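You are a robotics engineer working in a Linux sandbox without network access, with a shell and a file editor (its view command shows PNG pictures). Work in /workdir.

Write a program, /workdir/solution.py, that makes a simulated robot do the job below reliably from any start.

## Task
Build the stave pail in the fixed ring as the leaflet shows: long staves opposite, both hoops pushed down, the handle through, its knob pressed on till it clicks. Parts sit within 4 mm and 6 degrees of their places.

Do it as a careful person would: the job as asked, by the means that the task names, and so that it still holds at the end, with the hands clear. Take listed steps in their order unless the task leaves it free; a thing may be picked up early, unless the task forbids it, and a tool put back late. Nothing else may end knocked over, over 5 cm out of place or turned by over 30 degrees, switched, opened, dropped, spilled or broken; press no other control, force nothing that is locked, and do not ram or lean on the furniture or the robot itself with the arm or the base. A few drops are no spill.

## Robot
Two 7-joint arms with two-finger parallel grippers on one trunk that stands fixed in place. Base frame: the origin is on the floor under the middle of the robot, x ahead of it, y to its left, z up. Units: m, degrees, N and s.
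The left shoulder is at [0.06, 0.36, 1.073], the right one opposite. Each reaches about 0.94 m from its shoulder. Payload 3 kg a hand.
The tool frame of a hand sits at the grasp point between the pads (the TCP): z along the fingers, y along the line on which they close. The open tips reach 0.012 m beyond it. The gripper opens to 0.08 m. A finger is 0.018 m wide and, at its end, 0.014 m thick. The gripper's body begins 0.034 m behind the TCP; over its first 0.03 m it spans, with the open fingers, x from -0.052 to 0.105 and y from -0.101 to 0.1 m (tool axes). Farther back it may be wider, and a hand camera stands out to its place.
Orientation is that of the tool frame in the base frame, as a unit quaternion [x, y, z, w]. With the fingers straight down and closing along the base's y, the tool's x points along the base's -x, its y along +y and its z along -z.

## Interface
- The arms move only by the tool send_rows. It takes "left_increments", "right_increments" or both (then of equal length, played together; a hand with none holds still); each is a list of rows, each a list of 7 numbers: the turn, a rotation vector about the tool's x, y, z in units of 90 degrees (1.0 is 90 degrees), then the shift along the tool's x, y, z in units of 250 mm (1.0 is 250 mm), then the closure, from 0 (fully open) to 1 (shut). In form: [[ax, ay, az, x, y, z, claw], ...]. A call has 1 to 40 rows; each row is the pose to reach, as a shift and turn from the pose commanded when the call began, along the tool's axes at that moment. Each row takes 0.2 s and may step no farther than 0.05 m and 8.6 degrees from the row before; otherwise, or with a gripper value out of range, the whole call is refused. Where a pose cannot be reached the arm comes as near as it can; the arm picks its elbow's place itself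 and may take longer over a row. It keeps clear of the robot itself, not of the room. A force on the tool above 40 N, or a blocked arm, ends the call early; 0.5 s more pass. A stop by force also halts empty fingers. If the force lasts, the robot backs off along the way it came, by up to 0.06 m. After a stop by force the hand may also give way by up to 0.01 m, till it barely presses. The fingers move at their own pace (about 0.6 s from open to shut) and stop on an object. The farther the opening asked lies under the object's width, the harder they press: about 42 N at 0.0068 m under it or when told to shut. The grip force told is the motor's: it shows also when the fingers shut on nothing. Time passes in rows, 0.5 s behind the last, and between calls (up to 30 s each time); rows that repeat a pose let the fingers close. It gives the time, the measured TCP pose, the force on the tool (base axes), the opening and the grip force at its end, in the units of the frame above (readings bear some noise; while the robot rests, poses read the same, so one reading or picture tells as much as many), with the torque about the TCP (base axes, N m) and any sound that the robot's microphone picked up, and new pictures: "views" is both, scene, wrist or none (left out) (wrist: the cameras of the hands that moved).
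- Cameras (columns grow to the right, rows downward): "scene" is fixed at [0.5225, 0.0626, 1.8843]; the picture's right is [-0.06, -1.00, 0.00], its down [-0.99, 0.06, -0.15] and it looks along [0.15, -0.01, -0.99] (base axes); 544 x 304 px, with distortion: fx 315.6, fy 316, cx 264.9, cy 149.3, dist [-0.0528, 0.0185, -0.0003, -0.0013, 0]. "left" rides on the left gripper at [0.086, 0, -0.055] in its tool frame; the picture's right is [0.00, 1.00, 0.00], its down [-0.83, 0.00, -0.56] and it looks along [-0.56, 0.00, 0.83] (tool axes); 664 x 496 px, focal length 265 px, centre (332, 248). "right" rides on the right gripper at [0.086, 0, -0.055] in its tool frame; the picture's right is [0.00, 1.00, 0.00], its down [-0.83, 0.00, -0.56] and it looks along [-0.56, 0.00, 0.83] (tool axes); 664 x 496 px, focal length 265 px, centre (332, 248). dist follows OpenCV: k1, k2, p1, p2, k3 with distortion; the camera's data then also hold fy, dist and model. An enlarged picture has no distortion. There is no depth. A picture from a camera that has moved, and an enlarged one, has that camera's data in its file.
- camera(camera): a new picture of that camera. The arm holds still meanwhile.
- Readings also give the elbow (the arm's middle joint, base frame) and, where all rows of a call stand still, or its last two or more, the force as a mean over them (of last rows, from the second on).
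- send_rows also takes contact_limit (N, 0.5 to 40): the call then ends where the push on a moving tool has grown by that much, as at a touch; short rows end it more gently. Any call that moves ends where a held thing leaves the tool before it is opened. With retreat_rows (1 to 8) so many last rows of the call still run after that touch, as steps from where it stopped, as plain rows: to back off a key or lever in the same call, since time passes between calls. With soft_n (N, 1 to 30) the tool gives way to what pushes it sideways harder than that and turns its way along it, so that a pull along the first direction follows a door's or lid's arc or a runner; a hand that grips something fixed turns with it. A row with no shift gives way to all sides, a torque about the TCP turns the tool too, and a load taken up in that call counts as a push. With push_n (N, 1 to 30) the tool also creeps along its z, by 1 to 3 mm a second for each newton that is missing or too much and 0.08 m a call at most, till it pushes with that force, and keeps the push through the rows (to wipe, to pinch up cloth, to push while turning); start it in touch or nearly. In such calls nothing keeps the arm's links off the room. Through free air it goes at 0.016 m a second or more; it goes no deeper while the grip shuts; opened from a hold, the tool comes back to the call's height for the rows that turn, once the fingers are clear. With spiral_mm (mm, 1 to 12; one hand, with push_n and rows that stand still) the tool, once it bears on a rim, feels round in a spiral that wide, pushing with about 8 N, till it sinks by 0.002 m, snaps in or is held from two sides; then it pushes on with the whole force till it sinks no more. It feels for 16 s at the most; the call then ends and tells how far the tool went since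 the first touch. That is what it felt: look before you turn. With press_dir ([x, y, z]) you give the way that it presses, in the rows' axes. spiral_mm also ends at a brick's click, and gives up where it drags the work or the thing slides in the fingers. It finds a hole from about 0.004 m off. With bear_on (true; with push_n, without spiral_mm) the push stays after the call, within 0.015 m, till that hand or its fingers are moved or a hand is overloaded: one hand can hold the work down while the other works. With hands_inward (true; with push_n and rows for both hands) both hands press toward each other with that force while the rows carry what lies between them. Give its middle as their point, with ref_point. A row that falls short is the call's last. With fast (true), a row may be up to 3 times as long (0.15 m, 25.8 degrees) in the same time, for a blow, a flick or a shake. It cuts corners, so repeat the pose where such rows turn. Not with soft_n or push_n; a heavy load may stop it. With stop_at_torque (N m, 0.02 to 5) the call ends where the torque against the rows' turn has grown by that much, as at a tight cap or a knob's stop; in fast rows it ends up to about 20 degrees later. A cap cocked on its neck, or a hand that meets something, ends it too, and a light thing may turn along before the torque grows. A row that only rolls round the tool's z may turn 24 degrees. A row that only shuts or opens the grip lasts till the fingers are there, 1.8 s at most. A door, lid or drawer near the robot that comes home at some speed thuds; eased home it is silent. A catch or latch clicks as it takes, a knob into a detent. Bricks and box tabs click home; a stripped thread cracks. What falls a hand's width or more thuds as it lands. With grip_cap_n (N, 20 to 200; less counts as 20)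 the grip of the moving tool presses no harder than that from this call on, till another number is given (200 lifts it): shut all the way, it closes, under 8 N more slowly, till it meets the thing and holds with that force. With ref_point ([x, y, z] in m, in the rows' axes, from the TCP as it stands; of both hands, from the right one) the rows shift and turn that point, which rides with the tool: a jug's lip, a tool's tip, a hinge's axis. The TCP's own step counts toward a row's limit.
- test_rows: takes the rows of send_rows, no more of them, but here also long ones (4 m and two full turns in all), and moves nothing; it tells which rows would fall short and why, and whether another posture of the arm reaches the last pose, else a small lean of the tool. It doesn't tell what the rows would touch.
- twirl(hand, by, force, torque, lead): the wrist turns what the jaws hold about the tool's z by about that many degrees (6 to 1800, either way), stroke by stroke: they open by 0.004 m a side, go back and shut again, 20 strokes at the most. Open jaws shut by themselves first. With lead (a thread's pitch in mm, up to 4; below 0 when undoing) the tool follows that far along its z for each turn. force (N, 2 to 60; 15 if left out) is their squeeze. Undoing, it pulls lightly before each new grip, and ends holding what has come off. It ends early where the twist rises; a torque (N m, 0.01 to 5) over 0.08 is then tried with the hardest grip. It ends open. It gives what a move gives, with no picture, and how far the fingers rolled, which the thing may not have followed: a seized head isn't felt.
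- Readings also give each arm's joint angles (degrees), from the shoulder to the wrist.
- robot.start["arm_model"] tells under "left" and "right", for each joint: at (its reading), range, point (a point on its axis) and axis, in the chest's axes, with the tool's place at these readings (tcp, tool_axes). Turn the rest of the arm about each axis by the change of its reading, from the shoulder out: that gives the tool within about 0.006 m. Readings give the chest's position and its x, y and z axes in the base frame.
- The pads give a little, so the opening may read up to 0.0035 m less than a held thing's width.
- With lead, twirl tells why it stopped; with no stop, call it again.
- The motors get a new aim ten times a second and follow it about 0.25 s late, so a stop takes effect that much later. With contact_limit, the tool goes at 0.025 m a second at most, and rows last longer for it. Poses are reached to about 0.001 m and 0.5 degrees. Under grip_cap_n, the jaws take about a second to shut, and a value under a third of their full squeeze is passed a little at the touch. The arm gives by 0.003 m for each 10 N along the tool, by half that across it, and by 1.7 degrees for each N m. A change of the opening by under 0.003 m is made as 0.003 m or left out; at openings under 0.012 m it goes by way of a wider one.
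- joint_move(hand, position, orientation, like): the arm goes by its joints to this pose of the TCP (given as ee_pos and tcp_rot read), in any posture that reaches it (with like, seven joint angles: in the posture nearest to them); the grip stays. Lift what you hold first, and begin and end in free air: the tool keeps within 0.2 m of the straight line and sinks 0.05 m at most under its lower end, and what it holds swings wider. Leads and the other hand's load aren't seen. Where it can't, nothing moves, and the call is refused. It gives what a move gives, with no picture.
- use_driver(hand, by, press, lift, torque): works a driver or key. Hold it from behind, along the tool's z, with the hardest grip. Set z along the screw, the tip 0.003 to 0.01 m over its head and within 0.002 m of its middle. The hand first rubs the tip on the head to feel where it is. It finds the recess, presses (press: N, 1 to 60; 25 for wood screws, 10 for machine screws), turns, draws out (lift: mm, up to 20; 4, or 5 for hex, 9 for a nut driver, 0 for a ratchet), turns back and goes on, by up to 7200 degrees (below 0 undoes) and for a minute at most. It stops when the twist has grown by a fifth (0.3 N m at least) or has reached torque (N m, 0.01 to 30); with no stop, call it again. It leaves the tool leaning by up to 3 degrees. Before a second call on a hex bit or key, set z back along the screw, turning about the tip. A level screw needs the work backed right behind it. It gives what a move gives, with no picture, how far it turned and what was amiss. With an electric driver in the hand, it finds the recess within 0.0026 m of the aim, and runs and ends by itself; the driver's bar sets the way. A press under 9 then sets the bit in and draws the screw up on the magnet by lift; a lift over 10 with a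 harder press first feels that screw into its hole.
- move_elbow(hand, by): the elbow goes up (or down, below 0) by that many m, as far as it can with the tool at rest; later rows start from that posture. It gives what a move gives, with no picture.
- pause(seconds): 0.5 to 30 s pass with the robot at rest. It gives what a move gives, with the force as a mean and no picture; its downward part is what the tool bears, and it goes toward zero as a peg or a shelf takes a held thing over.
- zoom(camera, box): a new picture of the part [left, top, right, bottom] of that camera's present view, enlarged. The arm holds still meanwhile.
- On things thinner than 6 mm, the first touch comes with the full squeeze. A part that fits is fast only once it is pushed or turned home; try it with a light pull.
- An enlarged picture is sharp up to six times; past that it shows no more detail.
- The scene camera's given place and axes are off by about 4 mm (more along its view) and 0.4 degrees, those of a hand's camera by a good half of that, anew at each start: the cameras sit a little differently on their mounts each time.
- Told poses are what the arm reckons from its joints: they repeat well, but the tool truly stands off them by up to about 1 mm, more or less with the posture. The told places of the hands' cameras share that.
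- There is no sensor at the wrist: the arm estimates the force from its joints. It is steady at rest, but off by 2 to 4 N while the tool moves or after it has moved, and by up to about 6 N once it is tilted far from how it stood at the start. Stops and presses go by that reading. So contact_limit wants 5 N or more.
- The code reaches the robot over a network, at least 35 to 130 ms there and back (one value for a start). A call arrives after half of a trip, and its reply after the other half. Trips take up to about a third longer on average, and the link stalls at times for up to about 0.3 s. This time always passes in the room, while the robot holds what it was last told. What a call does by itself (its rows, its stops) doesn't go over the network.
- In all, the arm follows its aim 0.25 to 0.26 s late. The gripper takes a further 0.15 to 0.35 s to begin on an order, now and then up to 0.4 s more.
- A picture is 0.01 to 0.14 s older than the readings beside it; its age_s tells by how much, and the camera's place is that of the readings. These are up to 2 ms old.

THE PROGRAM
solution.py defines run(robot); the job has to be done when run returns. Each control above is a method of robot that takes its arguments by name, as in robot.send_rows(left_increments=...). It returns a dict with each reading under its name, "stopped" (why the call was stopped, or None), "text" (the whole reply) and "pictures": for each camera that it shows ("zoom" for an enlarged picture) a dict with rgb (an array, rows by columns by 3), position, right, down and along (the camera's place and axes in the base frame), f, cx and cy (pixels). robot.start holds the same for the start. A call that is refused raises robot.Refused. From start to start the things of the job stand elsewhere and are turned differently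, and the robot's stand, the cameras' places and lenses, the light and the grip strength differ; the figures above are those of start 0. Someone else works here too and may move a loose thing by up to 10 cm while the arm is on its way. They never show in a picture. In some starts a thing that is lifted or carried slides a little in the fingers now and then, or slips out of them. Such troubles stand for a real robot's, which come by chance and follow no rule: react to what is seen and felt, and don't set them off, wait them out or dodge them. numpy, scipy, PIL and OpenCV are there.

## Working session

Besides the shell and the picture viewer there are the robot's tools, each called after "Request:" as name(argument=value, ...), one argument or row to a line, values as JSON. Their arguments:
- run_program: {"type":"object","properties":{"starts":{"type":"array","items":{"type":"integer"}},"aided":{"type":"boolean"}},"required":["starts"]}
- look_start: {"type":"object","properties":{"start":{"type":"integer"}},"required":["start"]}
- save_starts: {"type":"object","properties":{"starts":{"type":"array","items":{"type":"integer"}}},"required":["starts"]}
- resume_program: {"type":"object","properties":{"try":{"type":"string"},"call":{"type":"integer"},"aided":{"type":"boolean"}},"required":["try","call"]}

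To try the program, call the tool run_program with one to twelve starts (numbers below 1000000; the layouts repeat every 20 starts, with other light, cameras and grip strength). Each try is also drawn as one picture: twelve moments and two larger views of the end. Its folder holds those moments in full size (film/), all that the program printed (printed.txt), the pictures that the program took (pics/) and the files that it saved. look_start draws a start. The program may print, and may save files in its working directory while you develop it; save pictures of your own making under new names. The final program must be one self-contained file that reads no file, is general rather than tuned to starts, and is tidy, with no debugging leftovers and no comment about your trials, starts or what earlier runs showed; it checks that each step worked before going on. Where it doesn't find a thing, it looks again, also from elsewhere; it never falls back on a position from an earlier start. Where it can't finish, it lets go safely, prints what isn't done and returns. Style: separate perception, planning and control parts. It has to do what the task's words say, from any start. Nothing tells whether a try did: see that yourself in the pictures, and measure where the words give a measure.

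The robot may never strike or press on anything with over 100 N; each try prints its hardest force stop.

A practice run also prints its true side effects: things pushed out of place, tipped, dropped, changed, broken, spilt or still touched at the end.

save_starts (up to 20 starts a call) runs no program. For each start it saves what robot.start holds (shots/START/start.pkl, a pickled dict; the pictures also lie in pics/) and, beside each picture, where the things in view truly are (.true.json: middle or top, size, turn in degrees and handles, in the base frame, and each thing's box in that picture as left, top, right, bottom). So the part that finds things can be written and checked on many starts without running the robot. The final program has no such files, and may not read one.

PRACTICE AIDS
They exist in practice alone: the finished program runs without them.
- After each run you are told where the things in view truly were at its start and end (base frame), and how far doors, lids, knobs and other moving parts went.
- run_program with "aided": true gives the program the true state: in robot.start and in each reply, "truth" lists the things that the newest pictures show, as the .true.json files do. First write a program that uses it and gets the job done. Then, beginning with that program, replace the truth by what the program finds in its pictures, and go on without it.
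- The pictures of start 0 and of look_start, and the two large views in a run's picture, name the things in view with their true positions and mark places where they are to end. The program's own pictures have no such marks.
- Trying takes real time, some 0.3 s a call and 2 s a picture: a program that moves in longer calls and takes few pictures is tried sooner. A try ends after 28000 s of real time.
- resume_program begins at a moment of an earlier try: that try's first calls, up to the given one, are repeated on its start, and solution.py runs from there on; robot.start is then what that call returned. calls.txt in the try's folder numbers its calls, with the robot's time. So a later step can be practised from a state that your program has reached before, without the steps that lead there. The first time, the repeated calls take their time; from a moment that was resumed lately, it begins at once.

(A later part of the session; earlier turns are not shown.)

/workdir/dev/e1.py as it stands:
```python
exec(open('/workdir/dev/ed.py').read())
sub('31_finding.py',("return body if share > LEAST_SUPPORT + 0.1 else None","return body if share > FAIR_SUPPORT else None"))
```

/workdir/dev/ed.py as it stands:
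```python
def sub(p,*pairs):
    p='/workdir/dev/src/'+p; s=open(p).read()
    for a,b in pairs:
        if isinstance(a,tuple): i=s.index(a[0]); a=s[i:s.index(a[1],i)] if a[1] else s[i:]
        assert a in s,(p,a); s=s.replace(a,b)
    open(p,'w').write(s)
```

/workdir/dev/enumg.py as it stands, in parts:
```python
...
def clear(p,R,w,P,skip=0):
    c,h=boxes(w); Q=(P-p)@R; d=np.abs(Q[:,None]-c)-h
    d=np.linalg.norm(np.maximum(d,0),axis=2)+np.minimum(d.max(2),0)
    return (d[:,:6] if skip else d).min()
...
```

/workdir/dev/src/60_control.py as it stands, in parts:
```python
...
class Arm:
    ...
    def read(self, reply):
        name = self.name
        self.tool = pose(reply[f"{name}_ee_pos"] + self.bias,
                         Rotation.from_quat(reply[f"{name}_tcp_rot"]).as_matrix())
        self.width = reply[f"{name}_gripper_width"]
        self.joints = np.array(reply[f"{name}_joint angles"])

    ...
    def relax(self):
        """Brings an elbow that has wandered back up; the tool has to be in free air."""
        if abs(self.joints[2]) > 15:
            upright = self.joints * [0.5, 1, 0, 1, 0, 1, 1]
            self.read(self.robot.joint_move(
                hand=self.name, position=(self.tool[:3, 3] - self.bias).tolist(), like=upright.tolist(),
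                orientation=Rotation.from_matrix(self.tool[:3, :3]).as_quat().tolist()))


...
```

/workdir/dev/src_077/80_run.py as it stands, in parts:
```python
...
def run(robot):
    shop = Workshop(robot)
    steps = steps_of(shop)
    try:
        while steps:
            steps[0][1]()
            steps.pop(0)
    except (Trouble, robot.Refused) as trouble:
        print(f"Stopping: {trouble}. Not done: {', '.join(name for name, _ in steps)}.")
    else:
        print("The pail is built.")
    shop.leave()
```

```bash
cd /workdir; cat dev/src/32_strays.py dev/src/42_loose.py
```

```text
# ======================================================================================
# Perception: staves that have fallen
# ======================================================================================

def plate(shape, lengths, widths):
    """Points in a stave's wall at the given shares of its half length and half width."""
    along, across = grid(lengths, widths).T
    heights = shape.middle[2] * (1 + along)
    return np.column_stack([mid_wall(heights) + 0.001, across * 0.31 * outer_radius(heights, 1), heights])


def overlap(stave, other):
    """Whether two staves would take up the same room."""
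    return other.distance(outward(stave.pose, plate(stave.shape, span(0.9, 0.1), span(0.6, 0.3)))).min() < -0.001


def wood_map(view, shape, table_tint, known=()):
    """From -1 to 1, how much each pixel has the colour of such a stave; 0 on known staves and fingers."""
    red, yellow = np.moveaxis(view.tint(), -1, 0)
    if shape is LONG_STAVE:
        likeness = (red - 0.35 * yellow - 0.04) / 0.08
    else:
        lightness = view.lab[..., 0] - 30 * yellow - 150 * np.maximum(red - 0.35 * yellow, 0)
        lightness = lightness * view.foreground(table_tint)
        likeness = cv2.morphologyEx((lightness / np.percentile(lightness, 95) - 0.6) / 0.2,
                                    cv2.MORPH_OPEN, np.ones((5, 5)))
    likeness = np.clip(2 * likeness - 1, -1, 1)
    sides = view.fingers.shape.cloud[:, 1] > 0
    for cloud in (view.fingers.cloud[sides], view.fingers.cloud[~sides], *(body.cloud for body in known)):
        cv2.fillConvexPoly(likeness, cv2.convexHull(view.project(cloud)[0].astype(np.int32)), 0)
    return likeness


def stray_candidates(views, shape, table_tint, known, region, count):
    """Rough poses at which the views show a plate of the stave's size and colour, the best first."""
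    random = np.random.default_rng(0)
    maps = [cv2.GaussianBlur(wood_map(view, shape, table_tint, known), (0, 0), 1.5) for view in views]
    rim = 1 + 0.009 / shape.middle[2]
    inside = plate(shape, span(0.9, 0.3), span(0.7, 0.7))
    outside = np.r_[plate(shape, span(0.8, 0.4), (-1.4, 1.4)), plate(shape, (-rim, rim), span(0.6, 0.6))]
    weights = np.r_[np.full(len(inside), 1 / len(inside)), np.full(len(outside), -0.6 / len(outside))]
    sides = [plate(shape, span(0.8, 0.4), [way]) for way in (-1, 1)] + [plate(shape, [way], span(0.8, 0.4))
                                                                        for way in (-1, 1)]
    points = np.concatenate([inside, outside, *sides]) - shape.middle

    def merits(middles, axes):
        places = (points @ np.swapaxes(axes, 1, 2) + middles[:, None]).astype(np.float32)
        total = 0.0
        for view, wood in zip(views, maps):
            pixels = view.project(places)[0]
            edges = pixels[:, len(weights):].reshape(len(pixels), len(sides), -1, 2)
            along = doubled(unit(edges[:, :, -1] - edges[:, :, 0]))
            grain = sampled(view.grain(2.0), pixels[:, len(weights):]).reshape(edges.shape).mean(axis=2)
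            total += sampled(wood, pixels[:, :len(weights)]) @ weights - 2 * dot(grain, along).mean(axis=1)
        return total / len(views) - 100 * shortfall(places[:, :len(inside), 2].min(axis=1), region[0, 2])

    cells = grid(*(np.arange(low, high, 0.008) for low, high in region.T))
    standing_out = sum(sampled(cv2.GaussianBlur(wood, (0, 0), 4) - 0.6 * cv2.GaussianBlur(wood, (0, 0), 25),
                               view.project(cells[:, None])[0])[:, 0] for view, wood in zip(views, maps))
    middles = random.choice(cells[np.argsort(-standing_out)[:3000]], 40000)
    normals, lengthwise = random.normal(size=(2, len(middles), 3)) * [[[1, 1, 2]], [[1, 1, 0.6]]]
    lengthwise = unit(lengthwise)
    across = unit(np.cross(lengthwise, normals))
    axes = np.stack([np.cross(across, lengthwise), across, lengthwise], axis=-1)
    for spread, keep in zip(np.geomspace(1, 0.12, 7), (400, 200, 100, 60, 40, 40, 40)):
        order = np.argsort(-merits(middles, axes))
        best_of_cell = np.unique(np.floor(middles[order] / 0.02), axis=0, return_index=True)[1]
        chosen = np.repeat(order[np.sort(best_of_cell)[:keep]], 8000 // keep)
        noise = spread * random.normal(size=(len(chosen), 6)) * [0.006, 0.006, 0.012, 0.15, 0.15, 0.35]
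        noise[::8000 // keep] = 0
        middles = middles[chosen] + np.einsum("nij,nj->ni", axes[chosen], noise[:, :3])
        axes = axes[chosen] @ Rotation.from_rotvec(noise[:, 3:]).as_matrix()
    found = []
    for index in np.argsort(-merits(middles, axes)):
        if len(found) < count and all(np.linalg.norm(middles[index] - other.middle) > 0.025
                                      for other in found + known):
            found.append(centred(shape, axes[index], middles[index, 2], middles[index]))
    return found


def candidates_in_ring(views, shape, pail, others, count):
    """Rough poses at which edges show a stave that lies on the bottom, flat or with one end propped up.

    Its colour is no help there, as the bottom has the same.
    """
    shifts, rough = level_shifts(0.045, 0.003), []
    for yaw, slope in itertools.product(range(0, 360, 8), range(0, 50, 8)):
        height = BOTTOM_THICKNESS + 0.008 + shape.middle[2] * math.sin(math.radians(slope))
        stave = centred(shape, turn(Z, yaw) @ turn(Y, slope - 90), pail[2, 3] + height, pail[:3, 3])
        scores = search(views, stave, shifts, 0.004, others)
        rough.append((scores.max(), Body(shape, shifted(stave.pose, shifts[scores.argmax()]))))
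    return [stave for _, stave in sorted(rough, key=lambda item: -item[0])[:count]]


def refit_stray(views, stave, others):
    """The support for a stave that lies about so, but perhaps the other way round, and that stave."""
    def refitted(body):
        body = hone(views, body, others, [0.005, 0.005, 0.007, 10, 8, 15])
        body = fit(views, body, [0.002, 0.002, 0.002, 2, 2, 5], others, reach=0.002)
        return support(views, body, others), body

    def flips(body):
        return [Body(body.shape, twisted(body.pose, np.r_[0, 0, 0, math.pi * axis], body.shape.middle))
                for axis in (X, Y, Z)]

    best, before = refitted(stave), LEAST_SUPPORT - 0.05
    while best[0] > before:
        before = best[0] + 0.015
        best = max([best, *map(refitted, [best[1], *flips(best[1])])], key=lambda item: item[0])
    return best


def sightings(views, candidates, staves, fixtures, table_height):
    """Those candidates, fitted, that the views bear out and that are none of the known staves, with their support."""
    fitted = [refit_stray(views, rough, staves + fixtures) for rough in candidates]
    return [(share, stave) for share, stave in fitted
            if share > 0.5 and stave.cloud[:, 2].min() > table_height - 0.004
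            and not any(overlap(stave, other) for other in staves)
            and not any(overlap(stave, other) for other in fixtures if other.shape is not RACK)]


# ======================================================================================
# Planning: fingertip touches, and grips on the hoops, the handle and the knob
# ======================================================================================

HOOP_OPENING, ROUND_OPENING = 0.024, 0.04
GUARD_GAP, GUARD_PUSHES = 0.009, (0.0035, 0.001, 0.007, 0.001)


@dataclass
class Option:
    """A pose to choose from, and what speaks against it."""
    cost: float
    pose: np.ndarray


def cheapest(options):
    return min(options, key=lambda option: option.cost, default=Option(math.inf, None))


def awkwardness(kinematics, tools, opening, obstacles):
    """How hard a row of poses is to reach and how near the hand comes to obstacles, as a length."""
    tools = np.array(tools)
    return (shortfall(kinematics.spare(tools), 0.015).sum() + 10 * strain(kinematics, tools).sum()
            + 0.02 * shortfall(kinematics.ease(tools), 0.5).sum()
            + 10 * np.linalg.norm(shortfall(kinematics.gaps(tools, opening, obstacles), 0.015) ** 2))


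def finger_corners(tool, opening):
    return outward(tool, np.concatenate([grid(*box.T) for box in finger_boxes(opening)]))


def plan_guard(kinematics, stave, place, obstacles):
    """Two poses of the shut fingertips: just off a long stave's inner face, and on it once it is upright."""
    tips = finger_corners(np.eye(4), 0.0)
    tips = tips[tips[:, 2] > 0]
    upright, present = outward(place, LONG_STAVE.cloud), stave.cloud
    obstacles = obstacles[np.linalg.norm(obstacles - outward(place, LONG_HEIGHT * Z), axis=1) < 0.35]
    options = []
    for height, bearing, dip, roll in itertools.product((0.14, 0.178), range(-70, 71, 10), range(30, 61, 5),
                                                        range(0, 360, 15)):
        axes = turn(Z, bearing) @ turn(Y, 90 + dip) @ turn(Z, roll)
        spot = np.array([inner_radius(height), 0, height])
        touch = place @ pose(spot - max(tips @ axes.T, key=lambda tip: tip @ STAVE_OUT), axes)
        tipped = max(spot[0] - inward(place, outward(stave.pose, spot))[0], 0)
        aloof = shifted(touch, -(GUARD_GAP + tipped) * place[:3, 0])
        tools = np.array([touch, aloof, backed(aloof, 0.03), backed(aloof, 0.06)])
        if (kinematics.ease(tools).min() > 0.3 and kinematics.spare(tools).min() > 0.006
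                and hand_distance(touch, 0.0, upright).min() > -0.0005
                and hand_distance(aloof, 0.0, present).min() > GUARD_GAP / 2):
            far = upright[np.linalg.norm(upright - outward(place, spot), axis=1) > 0.04]
            gap = kinematics.gaps(tools, 0.0, np.concatenate([obstacles, far])).min()
            if gap > 0.005:
                options.append(Option(1e-5 * abs(bearing) - min(gap, 0.025), np.array([aloof, touch])))
    return cheapest(options)


def plan_bottom_touch(kinematics, place, obstacles):
    """The pose at which the shut fingertips rest on the bottom, beside an empty place."""
    tips = finger_corners(np.eye(4), 0.0)
    options = []
    for inset, bearing, tilt, roll in itertools.product((0.008, 0.03, 0.07), range(-180, 180, 15),
                                                        range(0, 61, 10), range(0, 360, 90)):
        axes = turn(Z, bearing) @ turn(Y, tilt) @ DOWN @ turn(Z, roll)
        spot = np.array([BOTTOM_APOTHEM - inset, 0, BOTTOM_THICKNESS]) - FINGERTIP * axes[:, 2]
        spot[2] = BOTTOM_THICKNESS - (tips @ axes.T)[:, 2].min()
        tool = place @ pose(spot, axes)
        tools = np.array([tool, backed(tool, 0.04), backed(tool, 0.08)])
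        if kinematics.ease(tools).min() > 0.3 and outward(tool, PALM_BOXES.reshape(-1, 3))[:, 2].min() > place[2, 3]:
            gap = kinematics.gaps(tools, 0.0, obstacles).min()
            if gap > 0.003:
                options.append(Option(5e-5 * tilt - min(gap, 0.015), tool))
    return cheapest(options)


def hoop_grips(hoop):
    """Tool poses with the pads on the hoop's wall."""
    shape = hoop.shape
    for bearing, side, slant in itertools.product(range(0, 360, 10), (-1, 1), range(-24, 25, 6)):
        radial = turn(Z, bearing) @ X
        axes = frame(turn(radial, slant) @ -Z, side * radial)
        tips = shape.wall_radius * radial + 0.4 * shape.height * Z
        yield Option(3e-4 * abs(slant), hoop.pose @ pose(tips - FINGERTIP * axes[:, 2], axes))


def round_grips(body, table_height):
    """Tool poses with the pads on the knob or on the handle's head, and none ahead of its front."""
    front, best_slant = (ROD_LENGTH, 45) if body.shape is HANDLE else (0.001, 0)
    axis = body.pose[:3, 2]
    bearings = range(0, 360, 10) if axis[2] > 0.7 else (azimuth(axis) - 90, azimuth(axis) + 90)
    hand = hand_cloud(ROUND_OPENING)
    for bearing, slant in itertools.product(bearings, range(-50, 51, 5)):
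        across = turn(Z, bearing) @ X
        tool = pose(outward(body.pose, (front + 0.008) * Z), frame(turn(across, slant) @ -Z, across))
        ahead = front + 0.002 - inward(body.pose, finger_corners(tool, ROUND_OPENING))[:, 2].min()
        tool = shifted(tool, max(ahead, 0) * axis)
        sunk = table_height + 0.003 - outward(tool, hand)[:, 2].min()
        if tool[:3, 2] @ axis < 0.05 and sunk < 0.008:
            facing_away = body.shape is HANDLE and tool[2, 0] < 0
            yield Option(2e-4 * abs(abs(slant) - best_slant) + 0.01 * facing_away,
                         shifted(tool, max(sunk, 0) * Z))


def plan_transfer(kinematics, body, grips, goals, opening, obstacles, covered):
    """The grip, in the body's frame, that suits it both where it rests and at one of its goals."""
    def at_source(grip):
        tips = finger_corners(grip.pose, opening)
        tips = tips[tips[:, 2] < tips[:, 2].min() + 0.012] * [1, 1, 0] + body.middle * Z
        return (grip.cost + 0.02 * covered(tips)
                + awkwardness(kinematics, [grip.pose, shifted(grip.pose, 0.06 * Z)], opening, obstacles))

    grips = [grip for grip in grips if kinematics.spare(grip.pose) > 0.003]
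    options = []
    for cost, grip in sorted(((at_source(grip), grip) for grip in grips), key=lambda item: item[0])[:12]:
        own = inverse(body.pose) @ grip.pose
        options.append(Option(cost + plan_goal(kinematics, grip.pose, own, goals, opening, obstacles).cost, own))
    if not options:
        raise Trouble("it lies out of reach")
    return cheapest(options).pose


def plan_goal(kinematics, tool, grip, goals, opening, obstacles):
    """The easiest goal for a body that the tool holds. A goal is a row of poses, by which the body arrives."""
    twist = kinematics.wrist_angles(tool)[0]

    def cost(tools):
        camera_below = max(-tools[-1][2, 0], 0)
        return (1e-5 * abs(kinematics.wrist_angles(tools[0])[0] - twist) + 0.005 * camera_below
                + awkwardness(kinematics, tools, opening, obstacles))

    return cheapest(Option(cost(goal @ grip), goal) for goal in goals if kinematics.spare(goal @ grip).min() > 0)


def centre_of_tops(staves, pail):
    """The pail's frame, shifted to the middle of the circle on which the short staves end."""
    top = [outer_radius(SHORT_HEIGHT), 0, SHORT_HEIGHT]
    tops = inward(pail, [outward(stave.pose, top) for stave in staves])[:, :2]
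    a, b, _ = np.linalg.lstsq(np.column_stack([2 * tops, np.ones(len(tops))]), dot(tops, tops), rcond=None)[0]
    return pail @ pose((a, b, 0))


def hoop_goals(shape, centre):
    """A hoop's poses above the long staves, and round the tops of the short ones."""
    heights = (LONG_HEIGHT + 0.025, SHORT_HEIGHT - 0.4 * shape.height + 0.005)
    return np.array([[centre @ pose(height * Z, turn(Z, yaw)) for height in heights]
                     for yaw in range(0, 360, 10)])


def rolled_goals(origin, axis, run_up):
    """Poses with their z along an axis, first drawn back along it and then at the origin, in every roll."""
    level = frame(axis, np.cross(axis, Z))
    return np.array([[pose(origin + back * axis, level @ turn(Z, roll)) for back in (run_up, 0)]
                     for roll in range(-180, 180, 10)])


def plan_hoop_push(kinematics, shape, pail, bearings, obstacles):
    """The pose at which the shut fingertips touch the rim of a hoop that is all the way down.

    The first of the bearings round the pail is the one most wanted.
    """
    top = shape.ledge + shape.height
    wall = outer_radius(top, LEDGES.index(shape.ledge) + 1) + 0.0015
    overhang = shape.wall_radius + 0.0011 - wall
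    above = obstacles[inward(pail, obstacles)[:, 2] > top + 0.02]
    options = []
    for bearing, side, tilt in itertools.product(bearings, (-1, 1), range(10, 46, 5)):
        axes = frame(turn(Y, tilt) @ -Z, side * Y)
        edge = np.array([wall, 0, top + overhang * math.tan(math.radians(tilt))])
        tips = edge + 0.009 * (turn(Y, tilt) @ X)
        tool = pail @ pose(axes=turn(Z, bearing)) @ pose(tips - FINGERTIP * axes[:, 2], axes)
        if kinematics.spare(tool) > 0.005 and hand_distance(tool, 0.0, above).min() > 0.0035:
            options.append(Option(1e-4 * (abs(bearing - bearings[0]) + tilt)
                                  + awkwardness(kinematics, [tool, backed(tool, 0.04)], 0.0, above), tool))
    if not options:
        raise Trouble("the hoop cannot be reached with a fingertip")
    return cheapest(options).pose
```

```bash
cd /workdir; python3 - <<'EOF'
exec(open('dev/ed.py').read())
sub('60_control.py',('''        """Brings an elbow that has wandered back up; the tool has to be in free air."""
        if abs(self.joints[2]) > 15:
            upright = self.joints * [0.5, 1, 0, 1, 0, 1, 1]
            self.read(self.robot.joint_move(
                hand=self.name, position=(self.tool[:3, 3] - self.bias).tolist(), like=upright.tolist(),
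                orientation=Rotation.from_matrix(self.tool[:3, :3]).as_quat().tolist()))
''','''        """Brings an elbow that has wandered back up, if that can be done; the tool has to be in free air."""
        if abs(self.joints[2]) > 15:
            upright = self.joints * [0.5, 1, 0, 1, 0, 1, 1]
            with contextlib.suppress(self.robot.Refused):
                self.read(self.robot.joint_move(
                    hand=self.name, position=(self.tool[:3, 3] - self.bias).tolist(), like=upright.tolist(),
                    orientation=Rotation.from_matrix(self.tool[:3, :3]).as_quat().tolist()))
'''))
sub('80_run.py',('''    except (Trouble, robot.Refused) as trouble:
''','''    except Exception as trouble:  # Whatever went wrong, the hands have to let go and come clear.
'''))
EOF
cat dev/src/[0-8]*.py > solution.py; python3 -c "import solution"; python3 dev/lint.py; wc -l solution.py; grep -n -E "open\(|pickle|truth|dbg|TODO" solution.py; awk 'length>120' solution.py | wc -l; rm -rf dev/src_080; cp -r dev/src dev/src_080; md5sum solution.py
```

```text
3334 solution.py
1238:    def _is_open(self, start, goal):
1250:        if self._is_open(start, goal):
1264:                from_start, to_goal = self._is_open(start, via), self._is_open(via, goal)
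1271:                if len(corners) == 1 or self._is_open(*corners):
1282:            if self.admits(poses_of(via))[0] and self._is_open(way[-1], via):
1285:                if self._is_open(via, rest[-1]):
1292:        farthest = next((k for k in range(len(corners) - 1, 1, -1) if self._is_open(corners[0], corners[k])), 1)
1307:    def way_into_the_open(self, tool):
1490:        shift = router.way_into_the_open(tool) if rise > 0.04 else None
2427:def ease_open(arm):
2516:        ease_open(arm)
2918:            ease_open(arm)
0
34f850aff8bdf92602a7662e14fdad24  solution.py
```

Request:
run_program(
  starts=[105,106,107,108,109,110,111,112,113,114,115,116],
  aided=false,
)

```text
start 105: the program ran to its end; ended at 1665 s after 950 calls; force stops 0; side effects: none; picture: runs/080_start105/film.png
truly, at the start (base frame, m): long stave middle [0.854, -0.263, 0.843], turned -180.0 degrees; short stave middle [0.785, -0.18, 0.81], turned -180.0 degrees; short stave middle [0.785, -0.097, 0.81], turned -180.0 degrees; short stave middle [0.717, -0.263, 0.81], turned -180.0 degrees; short stave middle [0.717, -0.18, 0.81], turned -180.0 degrees; long stave middle [0.854, -0.097, 0.843], turned -180.0 degrees; short stave middle [0.717, -0.097, 0.81], turned -180.0 degrees; short stave middle [0.649, -0.263, 0.81], turned -180.0 degrees; short stave middle [0.649, -0.18, 0.81], turned -180.0 degrees; short stave middle [0.649, -0.097, 0.81], turned -180.0 degrees; broad hoop middle [0.925, 0.348, 0.749], turned -99.0 degrees; narrow hoop middle [0.708, 0.396, 0.746], turned -96.0 degrees; pail handle middle [0.644, 0.134, 0.758], turned 0.0 degrees; handle knob middle [0.603, 0.009, 0.75], turned 9.0 degrees; pail bottom middle [0.81, 0.1, 0.761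], turned -90.0 degrees
truly, at the end (base frame, m): long stave middle [0.81, 0.028, 0.85], turned -90.0 degrees; short stave middle [0.74, 0.122, 0.817], turned 162.0 degrees; short stave middle [0.741, 0.076, 0.817], turned -161.0 degrees; short stave middle [0.767, 0.159, 0.817], turned 126.0 degrees; short stave middle [0.768, 0.04, 0.817], turned -126.0 degrees; long stave middle [0.81, 0.172, 0.85], turned 90.0 degrees; short stave middle [0.88, 0.122, 0.817], turned 17.0 degrees; short stave middle [0.854, 0.159, 0.817], turned 54.0 degrees; short stave middle [0.88, 0.077, 0.817], turned -18.0 degrees; short stave middle [0.853, 0.04, 0.817], turned -54.0 degrees; broad hoop middle [0.81, 0.1, 0.792], turned -121.0 degrees; narrow hoop middle [0.809, 0.1, 0.853], turned 124.0 degrees; pail handle middle [0.644, 0.134, 0.758], turned 0.0 degrees; handle knob middle [0.603, 0.009, 0.75], turned 9.0 degrees
Standing the staves: it slipped out of the fingers; looking them over
The stave stands 9 mm high; trying again
Standing the staves: as it is held, there is no way down to the stave's place; looking them over
Standing the staves: it slipped out of the fingers; looking them over
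The stave stands 8 mm high; trying again
Stopping: a stave does not stand in the groove. Not done: setting the staves straight, putting the handle through, pressing the knob on, checking the staves, checking the handle.

start 106: the program ran to its end; ended at 1511 s after 920 calls; force stops 0; side effects: none; picture: runs/080_start106/film.png
truly, at the start (base frame, m): long stave middle [0.854, -0.263, 0.843], turned -180.0 degrees; short stave middle [0.785, -0.18, 0.81], turned -180.0 degrees; short stave middle [0.785, -0.097, 0.81], turned -180.0 degrees; short stave middle [0.717, -0.263, 0.81], turned -180.0 degrees; short stave middle [0.717, -0.18, 0.81], turned -180.0 degrees; long stave middle [0.854, -0.097, 0.843], turned -180.0 degrees; short stave middle [0.717, -0.097, 0.81], turned -180.0 degrees; short stave middle [0.649, -0.263, 0.81], turned -180.0 degrees; short stave middle [0.649, -0.18, 0.81], turned -180.0 degrees; short stave middle [0.649, -0.097, 0.81], turned -180.0 degrees; broad hoop middle [0.889, 0.372, 0.749], turned -98.0 degrees; narrow hoop middle [0.669, 0.491, 0.746], turned -90.0 degrees; pail handle middle [0.644, 0.134, 0.758], turned 0.0 degrees; handle knob middle [0.599, -0.008, 0.75], turned 1.0 degrees; pail bottom middle [0.81, 0.1, 0.761], turned -90.0 degrees
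truly, at the end (base frame, m): long stave middle [0.81, 0.028, 0.85], turned -90.0 degrees; short stave middle [0.74, 0.124, 0.817], turned 163.0 degrees; short stave middle [0.741, 0.077, 0.817], turned -162.0 degrees; short stave middle [0.767, 0.16, 0.817], turned 126.0 degrees; short stave middle [0.767, 0.04, 0.817], turned -126.0 degrees; long stave middle [0.811, 0.172, 0.85], turned 90.0 degrees; short stave middle [0.881, 0.121, 0.817], turned 17.0 degrees; short stave middle [0.855, 0.158, 0.817], turned 54.0 degrees; short stave middle [0.88, 0.076, 0.817], turned -19.0 degrees; short stave middle [0.853, 0.04, 0.817], turned -54.0 degrees; broad hoop middle [0.81, 0.1, 0.792], turned -118.0 degrees; narrow hoop middle [0.81, 0.1, 0.853], turned 110.0 degrees; pail handle middle [0.809, 0.103, 0.919], turned 0.0 degrees; handle knob middle [0.809, 0.015, 0.919], turned 0.0 degrees
The stave stands 18 mm high; trying again
The stave stands 18 mm high; trying again
The pail is built.

start 107: the program ran to its end; ended at 1405 s after 897 calls; force stops 0; side effects: none; picture: runs/080_start107/film.png
truly, at the start (base frame, m): long stave middle [0.854, -0.263, 0.843], turned -180.0 degrees; short stave middle [0.785, -0.18, 0.81], turned -180.0 degrees; short stave middle [0.785, -0.097, 0.81], turned -180.0 degrees; short stave middle [0.717, -0.263, 0.81], turned -180.0 degrees; short stave middle [0.717, -0.18, 0.81], turned -180.0 degrees; long stave middle [0.854, -0.097, 0.843], turned -180.0 degrees; short stave middle [0.717, -0.097, 0.81], turned -180.0 degrees; short stave middle [0.649, -0.263, 0.81], turned -180.0 degrees; short stave middle [0.649, -0.18, 0.81], turned -180.0 degrees; short stave middle [0.649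, -0.097, 0.81], turned -180.0 degrees; broad hoop middle [0.895, 0.337, 0.749], turned -84.0 degrees; narrow hoop middle [0.693, 0.359, 0.746], turned -90.0 degrees; pail handle middle [0.644, 0.134, 0.758], turned 0.0 degrees; handle knob middle [0.63, 0.007, 0.75], turned 25.0 degrees; pail bottom middle [0.81, 0.1, 0.761], turned -90.0 degrees
truly, at the end (base frame, m): long stave middle [0.811, 0.028, 0.85], turned -89.0 degrees; short stave middle [0.741, 0.123, 0.817], turned 162.0 degrees; short stave middle [0.741, 0.076, 0.817], turned -162.0 degrees; short stave middle [0.767, 0.16, 0.817], turned 125.0 degrees; short stave middle [0.768, 0.04, 0.817], turned -125.0 degrees; long stave middle [0.81, 0.171, 0.85], turned 89.0 degrees; short stave middle [0.88, 0.122, 0.817], turned 18.0 degrees; short stave middle [0.854, 0.159, 0.817], turned 54.0 degrees; short stave middle [0.88, 0.077, 0.817], turned -18.0 degrees; short stave middle [0.854, 0.04, 0.817], turned -54.0 degrees; broad hoop middle [0.81, 0.099, 0.792], turned -104.0 degrees; narrow hoop middle [0.81, 0.099, 0.853], turned 141.0 degrees; pail handle middle [0.811, 0.103, 0.919], turned 0.0 degrees; handle knob middle [0.811, 0.015, 0.919], turned 0.0 degrees
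The pail is built.

start 108: the program ran to its end; ended at 1411 s after 908 calls; force stops 0; side effects: none; picture: runs/080_start108/film.png
truly, at the start (base frame, m): long stave middle [0.854, -0.263, 0.843], turned -180.0 degrees; short stave middle [0.785, -0.18, 0.81], turned -180.0 degrees; short stave middle [0.785, -0.097, 0.81], turned -180.0 degrees; short stave middle [0.717, -0.263, 0.81], turned -180.0 degrees; short stave middle [0.717, -0.18, 0.81], turned -180.0 degrees; long stave middle [0.854, -0.097, 0.843], turned -180.0 degrees; short stave middle [0.717, -0.097, 0.81], turned -180.0 degrees; short stave middle [0.649, -0.263, 0.81], turned -180.0 degrees; short stave middle [0.649, -0.18, 0.81], turned -180.0 degrees; short stave middle [0.649, -0.097, 0.81], turned -180.0 degrees; broad hoop middle [0.889, 0.381, 0.749], turned -88.0 degrees; narrow hoop middle [0.671, 0.354, 0.746], turned -94.0 degrees; pail handle middle [0.644, 0.134, 0.758], turned 0.0 degrees; handle knob middle [0.659, -0.018, 0.75], turned 5.0 degrees; pail bottom middle [0.81, 0.1, 0.761], turned -90.0 degrees
truly, at the end (base frame, m): long stave middle [0.811, 0.028, 0.85], turned -89.0 degrees; short stave middle [0.741, 0.123, 0.817], turned 162.0 degrees; short stave middle [0.74, 0.077, 0.817], turned -162.0 degrees; short stave middle [0.767, 0.16, 0.817], turned 126.0 degrees; short stave middle [0.768, 0.041, 0.817], turned -126.0 degrees; long stave middle [0.81, 0.172, 0.85], turned 90.0 degrees; short stave middle [0.854, 0.041, 0.817], turned -54.0 degrees; short stave middle [0.853, 0.16, 0.817], turned 55.0 degrees; short stave middle [0.881, 0.122, 0.817], turned 17.0 degrees; short stave middle [0.88, 0.077, 0.817],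 turned -18.0 degrees; broad hoop middle [0.81, 0.1, 0.792], turned -107.0 degrees; narrow hoop middle [0.81, 0.101, 0.853], turned 105.0 degrees; pail handle middle [0.81, 0.104, 0.919], turned 0.0 degrees; handle knob middle [0.81, 0.016, 0.919], turned 0.0 degrees
The pail is built.

start 109: the program ran to its end; ended at 1444 s after 920 calls; force stops 0; side effects: none; picture: runs/080_start109/film.png
truly, at the start (base frame, m): long stave middle [0.854, -0.263, 0.843], turned -180.0 degrees; short stave middle [0.785, -0.18, 0.81], turned -180.0 degrees; short stave middle [0.785, -0.097, 0.81], turned -180.0 degrees; short stave middle [0.717, -0.263, 0.81], turned -180.0 degrees; short stave middle [0.717, -0.18, 0.81], turned -180.0 degrees; long stave middle [0.854, -0.097, 0.843], turned -180.0 degrees; short stave middle [0.717, -0.097, 0.81], turned -180.0 degrees; short stave middle [0.649, -0.263, 0.81], turned -180.0 degrees; short stave middle [0.649, -0.18, 0.81], turned -180.0 degrees; short stave middle [0.649, -0.097, 0.81], turned -180.0 degrees; broad hoop middle [0.918, 0.333, 0.749], turned -102.0 degrees; narrow hoop middle [0.693, 0.497, 0.746], turned -110.0 degrees; pail handle middle [0.644, 0.134, 0.758], turned 0.0 degrees; handle knob middle [0.63, -0.021, 0.75], turned 0.0 degrees; pail bottom middle [0.81, 0.1, 0.761], turned -90.0 degrees
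truly, at the end (base frame, m): long stave middle [0.81, 0.028, 0.85], turned -90.0 degrees; short stave middle [0.739, 0.121, 0.817], turned 163.0 degrees; short stave middle [0.74, 0.076, 0.817], turned -161.0 degrees; short stave middle [0.766, 0.159, 0.817], turned 126.0 degrees; short stave middle [0.767, 0.04, 0.817], turned -126.0 degrees; long stave middle [0.81, 0.172, 0.85], turned 90.0 degrees; short stave middle [0.88, 0.122, 0.817], turned 18.0 degrees; short stave middle [0.853, 0.159, 0.817], turned 54.0 degrees; short stave middle [0.88, 0.077, 0.817], turned -18.0 degrees; short stave middle [0.853, 0.041, 0.817], turned -54.0 degrees; broad hoop middle [0.809, 0.101, 0.792], turned -121.0 degrees; narrow hoop middle [0.809, 0.101, 0.853], turned 0.0 degrees; pail handle middle [0.809, 0.103, 0.919], turned 0.0 degrees; handle knob middle [0.809, 0.015, 0.919], turned 0.0 degrees
The pail is built.

start 110: the program ran to its end; ended at 1461 s after 924 calls; force stops 0; side effects: none; picture: runs/080_start110/film.png
truly, at the start (base frame, m): long stave middle [0.854, -0.263, 0.843], turned -180.0 degrees; short stave middle [0.785, -0.18, 0.81], turned -180.0 degrees; short stave middle [0.785, -0.097, 0.81], turned -180.0 degrees; short stave middle [0.717, -0.263, 0.81], turned -180.0 degrees; short stave middle [0.717, -0.18, 0.81], turned -180.0 degrees; long stave middle [0.854, -0.097, 0.843], turned -180.0 degrees; short stave middle [0.717, -0.097, 0.81], turned -180.0 degrees; short stave middle [0.649, -0.263, 0.81], turned -180.0 degrees; short stave middle [0.649, -0.18, 0.81], turned -180.0 degrees; short stave middle [0.649, -0.097, 0.81], turned -180.0 degrees; broad hoop middle [0.883, 0.32, 0.749], turned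 -90.0 degrees; narrow hoop middle [0.686, 0.448, 0.746], turned -84.0 degrees; pail handle middle [0.644, 0.134, 0.758], turned 0.0 degrees; handle knob middle [0.641, -0.015, 0.75], turned -2.0 degrees; pail bottom middle [0.81, 0.1, 0.761], turned -90.0 degrees
truly, at the end (base frame, m): long stave middle [0.811, 0.028, 0.85], turned -89.0 degrees; short stave middle [0.74, 0.121, 0.817], turned 162.0 degrees; short stave middle [0.741, 0.076, 0.817], turned -162.0 degrees; short stave middle [0.766, 0.159, 0.817], turned 126.0 degrees; short stave middle [0.767, 0.04, 0.817], turned -125.0 degrees; long stave middle [0.809, 0.172, 0.85], turned 90.0 degrees; short stave middle [0.879, 0.123, 0.817], turned 18.0 degrees; short stave middle [0.853, 0.16, 0.817], turned 55.0 degrees; short stave middle [0.88, 0.078, 0.817], turned -17.0 degrees; short stave middle [0.854, 0.041, 0.817], turned -53.0 degrees; broad hoop middle [0.809, 0.1, 0.792], turned -110.0 degrees; narrow hoop middle [0.809, 0.1, 0.853], turned 15.0 degrees; pail handle middle [0.809, 0.104, 0.919], turned 1.0 degrees; handle knob middle [0.811, 0.016, 0.919], turned 1.0 degrees
The pail is built.

start 111: the program ran to its end; ended at 2612 s after 1540 calls; force stops 1, the hardest at 44 N; side effects: none; picture: runs/080_start111/film.png
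truly, at the start (base frame, m): long stave middle [0.854, -0.263, 0.843], turned -180.0 degrees; short stave middle [0.785, -0.18, 0.81], turned -180.0 degrees; short stave middle [0.785, -0.097, 0.81], turned -180.0 degrees; short stave middle [0.717, -0.263, 0.81], turned -180.0 degrees; short stave middle [0.717, -0.18, 0.81], turned -180.0 degrees; long stave middle [0.854, -0.097, 0.843], turned -180.0 degrees; short stave middle [0.717, -0.097, 0.81], turned -180.0 degrees; short stave middle [0.649, -0.263, 0.81], turned -180.0 degrees; short stave middle [0.649, -0.18, 0.81], turned -180.0 degrees; short stave middle [0.649, -0.097, 0.81], turned -180.0 degrees; broad hoop middle [0.875, 0.31, 0.749], turned -92.0 degrees; narrow hoop middle [0.686, 0.383, 0.746], turned -88.0 degrees; pail handle middle [0.644, 0.134, 0.758], turned 0.0 degrees; handle knob middle [0.726, -0.018, 0.75], turned 6.0 degrees; pail bottom middle [0.81, 0.1, 0.761], turned -90.0 degrees
truly, at the end (base frame, m): long stave middle [0.811, 0.172, 0.85], turned 90.0 degrees; short stave middle [0.741, 0.124, 0.817], turned 162.0 degrees; short stave middle [0.74, 0.077, 0.817], turned -162.0 degrees; short stave middle [0.768, 0.16, 0.817], turned 126.0 degrees; short stave middle [0.767, 0.04, 0.818], turned -126.0 degrees; long stave middle [0.81, 0.028, 0.85], turned -90.0 degrees; short stave middle [0.88, 0.122, 0.817], turned 17.0 degrees; short stave middle [0.854, 0.159, 0.817], turned 54.0 degrees; short stave middle [0.88, 0.077, 0.817], turned -18.0 degrees; short stave middle [0.853, 0.041, 0.817], turned -54.0 degrees; broad hoop middle [0.81, 0.1, 0.792], turned -109.0 degrees; narrow hoop middle [0.81, 0.1, 0.853], turned 112.0 degrees; pail handle middle [0.81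, 0.103, 0.919], turned 0.0 degrees; handle knob middle [0.81, 0.015, 0.919], turned 180.0 degrees
A stave leans; setting it upright
Standing the staves: the left arm was stopped: stopped in row 22 (left hand): the force on the tool passed its limit at 44 N (the readings are from after the stop); the commanded pose is now the measured one; looking them over
A stave lies out of the hands' reach; drawing it nearer
A stave has fallen; picking it up
A stave has fallen; picking it up
The stave stands 18 mm high; trying again
The stave stands 18 mm high; trying again
The bottom has shifted; dragging it back
Picking up a part: it is no longer where it lay
The pail is built.

start 112: the program ran to its end; ended at 1381 s after 880 calls; force stops 0; side effects: none; picture: runs/080_start112/film.png
truly, at the start (base frame, m): long stave middle [0.854, -0.263, 0.843], turned -180.0 degrees; short stave middle [0.785, -0.18, 0.81], turned -180.0 degrees; short stave middle [0.785, -0.097, 0.81], turned -180.0 degrees; short stave middle [0.717, -0.263, 0.81], turned -180.0 degrees; short stave middle [0.717, -0.18, 0.81], turned -180.0 degrees; long stave middle [0.854, -0.097, 0.843], turned -180.0 degrees; short stave middle [0.717, -0.097, 0.81], turned -180.0 degrees; short stave middle [0.649, -0.263, 0.81], turned -180.0 degrees; short stave middle [0.649, -0.18, 0.81], turned -180.0 degrees; short stave middle [0.649, -0.097, 0.81], turned -180.0 degrees; broad hoop middle [0.895, 0.377, 0.749], turned -80.0 degrees; narrow hoop middle [0.683, 0.435, 0.746], turned -88.0 degrees; pail handle middle [0.644, 0.134, 0.758], turned 0.0 degrees; handle knob middle [0.636, 0.015, 0.75], turned 14.0 degrees; pail bottom middle [0.81, 0.1, 0.761], turned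 -90.0 degrees
truly, at the end (base frame, m): long stave middle [0.81, 0.028, 0.85], turned -90.0 degrees; short stave middle [0.74, 0.123, 0.817], turned 162.0 degrees; short stave middle [0.74, 0.077, 0.817], turned -162.0 degrees; short stave middle [0.767, 0.16, 0.817], turned 125.0 degrees; short stave middle [0.767, 0.04, 0.817], turned -126.0 degrees; long stave middle [0.81, 0.171, 0.85], turned 89.0 degrees; short stave middle [0.88, 0.122, 0.817], turned 18.0 degrees; short stave middle [0.853, 0.159, 0.817], turned 54.0 degrees; short stave middle [0.879, 0.077, 0.817], turned -18.0 degrees; short stave middle [0.853, 0.041, 0.817], turned -54.0 degrees; broad hoop middle [0.809, 0.1, 0.792], turned -101.0 degrees; narrow hoop middle [0.809, 0.1, 0.853], turned 10.0 degrees; pail handle middle [0.809, 0.103, 0.919], turned -1.0 degrees; handle knob middle [0.808, 0.015, 0.919], turned -1.0 degrees
The pail is built.

start 113: the program ran to its end; ended at 1489 s after 950 calls; force stops 0; side effects: none; picture: runs/080_start113/film.png
truly, at the start (base frame, m): long stave middle [0.854, -0.263, 0.843], turned -180.0 degrees; short stave middle [0.785, -0.18, 0.81], turned -180.0 degrees; short stave middle [0.785, -0.097, 0.81], turned -180.0 degrees; short stave middle [0.717, -0.263, 0.81], turned -180.0 degrees; short stave middle [0.717, -0.18, 0.81], turned -180.0 degrees; long stave middle [0.854, -0.097, 0.843], turned -180.0 degrees; short stave middle [0.717, -0.097, 0.81], turned -180.0 degrees; short stave middle [0.649, -0.263, 0.81], turned -180.0 degrees; short stave middle [0.649, -0.18, 0.81], turned -180.0 degrees; short stave middle [0.649, -0.097, 0.81], turned -180.0 degrees; broad hoop middle [0.908, 0.359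, 0.749], turned -100.0 degrees; narrow hoop middle [0.689, 0.442, 0.746], turned -87.0 degrees; pail handle middle [0.644, 0.134, 0.758], turned 0.0 degrees; handle knob middle [0.694, 0.025, 0.75], turned 23.0 degrees; pail bottom middle [0.81, 0.1, 0.761], turned -90.0 degrees
truly, at the end (base frame, m): long stave middle [0.81, 0.028, 0.85], turned -90.0 degrees; short stave middle [0.74, 0.124, 0.817], turned 161.0 degrees; short stave middle [0.74, 0.077, 0.817], turned -162.0 degrees; short stave middle [0.768, 0.16, 0.817], turned 126.0 degrees; short stave middle [0.767, 0.041, 0.817], turned -126.0 degrees; long stave middle [0.811, 0.172, 0.85], turned 90.0 degrees; short stave middle [0.853, 0.041, 0.817], turned -54.0 degrees; short stave middle [0.854, 0.159, 0.817], turned 54.0 degrees; short stave middle [0.88, 0.122, 0.817], turned 18.0 degrees; short stave middle [0.88, 0.077, 0.817], turned -19.0 degrees; broad hoop middle [0.81, 0.1, 0.792], turned -120.0 degrees; narrow hoop middle [0.81, 0.099, 0.853], turned 133.0 degrees; pail handle middle [0.81, 0.103, 0.919], turned 0.0 degrees; handle knob middle [0.809, 0.015, 0.919], turned 180.0 degrees
The pail is built.

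start 114: the program ran to its end; ended at 1512 s after 930 calls; force stops 0; side effects: none; picture: runs/080_start114/film.png
truly, at the start (base frame, m): long stave middle [0.854, -0.263, 0.843], turned -180.0 degrees; short stave middle [0.785, -0.18, 0.81], turned -180.0 degrees; short stave middle [0.785, -0.097, 0.81], turned -180.0 degrees; short stave middle [0.717, -0.263, 0.81], turned -180.0 degrees; short stave middle [0.717, -0.18, 0.81], turned -180.0 degrees; long stave middle [0.854, -0.097, 0.843], turned -180.0 degrees; short stave middle [0.717, -0.097, 0.81], turned -180.0 degrees; short stave middle [0.649, -0.263, 0.81], turned -180.0 degrees; short stave middle [0.649, -0.18, 0.81], turned -180.0 degrees; short stave middle [0.649, -0.097, 0.81], turned -180.0 degrees; broad hoop middle [0.907, 0.306, 0.749], turned -90.0 degrees; narrow hoop middle [0.686, 0.427, 0.746], turned -81.0 degrees; pail handle middle [0.644, 0.134, 0.758], turned 0.0 degrees; handle knob middle [0.628, -0.012, 0.75], turned -5.0 degrees; pail bottom middle [0.81, 0.1, 0.761], turned -90.0 degrees
truly, at the end (base frame, m): long stave middle [0.809, 0.028, 0.85], turned -90.0 degrees; short stave middle [0.74, 0.121, 0.817], turned 162.0 degrees; short stave middle [0.74, 0.076, 0.817], turned -162.0 degrees; short stave middle [0.767, 0.16, 0.817], turned 126.0 degrees; short stave middle [0.767, 0.04, 0.818], turned -126.0 degrees; long stave middle [0.811, 0.172, 0.85], turned 89.0 degrees; short stave middle [0.88, 0.122, 0.817], turned 18.0 degrees; short stave middle [0.853, 0.159, 0.817], turned 53.0 degrees; short stave middle [0.879, 0.077, 0.817], turned -18.0 degrees; short stave middle [0.853, 0.04, 0.817], turned -54.0 degrees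; broad hoop middle [0.809, 0.1, 0.792], turned -111.0 degrees; narrow hoop middle [0.81, 0.1, 0.853], turned 18.0 degrees; pail handle middle [0.81, 0.104, 0.919], turned 180.0 degrees; handle knob middle [0.81, 0.016, 0.919], turned 0.0 degrees
The pail is built.

start 115: the program ran to its end; ended at 705 s after 423 calls; force stops 0; side effects: none; picture: runs/080_start115/film.png
truly, at the start (base frame, m): long stave middle [0.854, -0.263, 0.843], turned -180.0 degrees; short stave middle [0.785, -0.18, 0.81], turned -180.0 degrees; short stave middle [0.785, -0.097, 0.81], turned -180.0 degrees; short stave middle [0.717, -0.263, 0.81], turned -180.0 degrees; short stave middle [0.717, -0.18, 0.81], turned -180.0 degrees; long stave middle [0.854, -0.097, 0.843], turned -180.0 degrees; short stave middle [0.717, -0.097, 0.81], turned -180.0 degrees; short stave middle [0.649, -0.263, 0.81], turned -180.0 degrees; short stave middle [0.649, -0.18, 0.81], turned -180.0 degrees; short stave middle [0.649, -0.097, 0.81], turned -180.0 degrees; broad hoop middle [0.895, 0.361, 0.749], turned -82.0 degrees; narrow hoop middle [0.703, 0.43, 0.746], turned -88.0 degrees; pail handle middle [0.644, 0.134, 0.758], turned 0.0 degrees; handle knob middle [0.597, 0.035, 0.75], turned 2.0 degrees
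truly, at the end (base frame, m): long stave middle [0.809, 0.028, 0.85], turned -92.0 degrees; short stave middle [0.785, -0.18, 0.81], turned -180.0 degrees; short stave middle [0.785, -0.097, 0.81], turned -180.0 degrees; short stave middle [0.717, -0.263, 0.81], turned -180.0 degrees; short stave middle [0.717, -0.18, 0.81], turned -180.0 degrees; long stave middle [0.81, 0.172, 0.85], turned 91.0 degrees; short stave middle [0.577, -0.123, 0.746], turned 42.0 degrees; short stave middle [0.649, -0.263, 0.81], turned -180.0 degrees; short stave middle [0.879, 0.078, 0.817], turned -18.0 degrees; short stave middle [0.852, 0.04, 0.817], turned -55.0 degrees; broad hoop middle [0.895, 0.361, 0.749], turned -82.0 degrees; narrow hoop middle [0.703, 0.43, 0.746], turned -88.0 degrees; pail handle middle [0.644, 0.134, 0.758], turned 0.0 degrees; handle knob middle [0.597, 0.035, 0.75], turned 2.0 degrees
The stave stands 3 mm high; trying again
Standing the staves: it slipped out of the fingers; looking them over
A stave has fallen; picking it up
Standing the staves: the right arm fell short; looking them over
Standing the staves: the right arm fell short; looking them over
Standing the staves: the right arm fell short; looking them over
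Standing the staves: the right arm fell short; looking them over
Standing the staves: the right arm fell short; looking them over
Standing the staves: the right arm fell short; looking them over
Standing the staves: the right arm fell short; looking them over
Standing the staves: the right arm fell short; looking them over
Standing the staves: the right arm fell short; looking them over
Standing the staves: the right arm fell short; looking them over
Standing the staves: the right arm fell short; looking them over
Stopping: no further stave gets into the ring. Not done: standing the staves in the ring, fitting the broad hoop, fitting the narrow hoop, setting the staves straight, putting the handle through, pressing the knob on, checking the staves, checking the handle.
The right hand could not be taken clear: the right arm fell short

start 116: the program ran to its end; ended at 2525 s after 1548 calls; force stops 0; side effects: none; picture: runs/080_start116/film.png
truly, at the start (base frame, m): long stave middle [0.854, -0.263, 0.843], turned -180.0 degrees; short stave middle [0.785, -0.18, 0.81], turned -180.0 degrees; short stave middle [0.785, -0.097, 0.81], turned -180.0 degrees; short stave middle [0.717, -0.263, 0.81], turned -180.0 degrees; short stave middle [0.717, -0.18, 0.81], turned -180.0 degrees; long stave middle [0.854, -0.097, 0.843], turned -180.0 degrees; short stave middle [0.717, -0.097, 0.81], turned -180.0 degrees; short stave middle [0.649, -0.263, 0.81], turned -180.0 degrees; short stave middle [0.649, -0.18, 0.81], turned -180.0 degrees; short stave middle [0.649, -0.097, 0.81], turned -180.0 degrees; broad hoop middle [0.883, 0.339, 0.749], turned -89.0 degrees; narrow hoop middle [0.692, 0.448, 0.746], turned -91.0 degrees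; pail handle middle [0.644, 0.134, 0.758], turned 0.0 degrees; handle knob middle [0.632, -0.026, 0.75], turned 18.0 degrees; pail bottom middle [0.81, 0.1, 0.761], turned -90.0 degrees
truly, at the end (base frame, m): long stave middle [0.812, 0.029, 0.85], turned -90.0 degrees; short stave middle [0.74, 0.122, 0.817], turned 162.0 degrees; short stave middle [0.741, 0.076, 0.817], turned -162.0 degrees; short stave middle [0.767, 0.16, 0.817], turned 127.0 degrees; short stave middle [0.768, 0.04, 0.817], turned -126.0 degrees; long stave middle [0.81, 0.171, 0.85], turned 90.0 degrees; short stave middle [0.88, 0.123, 0.817], turned 18.0 degrees; short stave middle [0.854, 0.159, 0.817], turned 54.0 degrees; short stave middle [0.881, 0.078, 0.817], turned -18.0 degrees; short stave middle [0.855, 0.041, 0.817], turned -54.0 degrees; broad hoop middle [0.811, 0.101, 0.792], turned -107.0 degrees; narrow hoop middle [0.811, 0.101, 0.853], turned 140.0 degrees; pail handle middle [0.812, 0.102, 0.919], turned 0.0 degrees; handle knob middle [0.812, 0.014, 0.919], turned 1.0 degrees
Standing the staves: a stave does not stand in the groove; looking them over
A stave has fallen; picking it up
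The stave stands 18 mm high; trying again
The stave stands 17 mm high; trying again
The stave stands 18 mm high; trying again
The stave stands 18 mm high; trying again
Standing the staves: a stave does not stand in the groove; looking them over
A stave has fallen; picking it up
The stave stands 16 mm high; trying again
The stave stands 17 mm high; trying again
The bottom has shifted; dragging it back
A stave leans; setting it upright
The pail is built.
```

```bash
cd /workdir; cp solution.py dev/solution_080.py; for s in 105 111 115 116; do echo == $s; ls runs/080_start$s | tr '\n' ' '; ls runs/080_start$s/pics | wc -l; cat runs/080_start$s/printed.txt | cut -c1-120| head -5; done; ls runs/080_start115/pics | tail -30; tail -70 runs/080_start115/calls.txt | cut -c1-200
```

```text
== 105
calls.txt film film.png pics printed.txt solution.py 292
Standing the staves: it slipped out of the fingers; looking them over
The stave stands 9 mm high; trying again
Standing the staves: as it is held, there is no way down to the stave's place; looking them over
Standing the staves: it slipped out of the fingers; looking them over
The stave stands 8 mm high; trying again
== 111
calls.txt film film.png pics printed.txt solution.py 490
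A stave leans; setting it upright
Standing the staves: the left arm was stopped: stopped in row 22 (left hand): the force on the tool passed its limit at 
A stave lies out of the hands' reach; drawing it nearer
A stave has fallen; picking it up
A stave has fallen; picking it up
== 115
calls.txt film film.png pics printed.txt solution.py 126
The stave stands 3 mm high; trying again
Standing the staves: it slipped out of the fingers; looking them over
A stave has fallen; picking it up
Standing the staves: the right arm fell short; looking them over
Standing the staves: the right arm fell short; looking them over
== 116
calls.txt film film.png pics printed.txt solution.py 500
Standing the staves: a stave does not stand in the groove; looking them over
A stave has fallen; picking it up
The stave stands 18 mm high; trying again
The stave stands 17 mm high; trying again
The stave stands 18 mm high; trying again
360_right.json
360_right.png
365_right.json
365_right.png
370_right.json
370_right.png
376_right.json
376_right.png
377_zoom.json
377_zoom.png
382_right.json
382_right.png
383_zoom.json
383_zoom.png
388_right.json
388_right.png
389_zoom.json
389_zoom.png
395_zoom.json
395_zoom.png
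400_zoom.json
400_zoom.png
405_zoom.json
405_zoom.png
410_zoom.json
410_zoom.png
421_zoom.json
421_zoom.png
427_zoom.json
427_zoom.png
354 581.0 s zoom
355 583.4 s send_rows
356 584.4 s send_rows
357 585.4 s send_rows
358 586.3 s send_rows
359 586.4 s zoom
360 591.5 s send_rows
361 592.4 s send_rows
362 593.4 s send_rows
363 594.4 s send_rows
364 594.5 s zoom
365 616.5 s send_rows
366 617.5 s send_rows
367 618.4 s send_rows
368 619.4 s send_rows
369 621.1 s joint_move
370 625.1 s send_rows
371 626.1 s send_rows
372 627.1 s send_rows
373 628.1 s send_rows
374 628.1 s zoom
375 630.8 s send_rows
376 632.5 s send_rows
377 634.3 s send_rows
378 641.6 s send_rows
379 643.0 s send_rows
380 643.1 s zoom
381 654.8 s send_rows
382 655.6 s send_rows
383 656.5 s send_rows
384 657.5 s send_rows
385 658.5 s send_rows
386 661.5 s send_rows
387 663.1 s send_rows
388 664.5 s send_rows
389 665.7 s send_rows
390 670.4 s send_rows
391 672.2 s send_rows
392 673.1 s send_rows
393 674.1 s send_rows
394 675.3 s joint_move
395 676.1 s send_rows
396 677.3 s send_rows
397 678.4 s send_rows
398 679.2 s send_rows
399 680.4 s send_rows
400 681.6 s send_rows
401 682.4 s send_rows
402 683.6 s send_rows
403 684.8 s send_rows
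404 685.5 s send_rows
405 686.7 s send_rows
406 687.9 s send_rows
407 688.7 s send_rows
408 689.9 s send_rows
409 691.0 s send_rows
410 691.9 s send_rows
411 693.0 s send_rows
412 694.2 s send_rows
413 695.0 s send_rows
414 696.2 s send_rows
415 697.4 s send_rows
416 698.1 s send_rows
417 699.3 s send_rows
418 700.5 s send_rows
419 701.3 s send_rows
420 702.5 s send_rows
421 703.7 s send_rows
422 704.5 s send_rows
423 705.2 s send_rows
```

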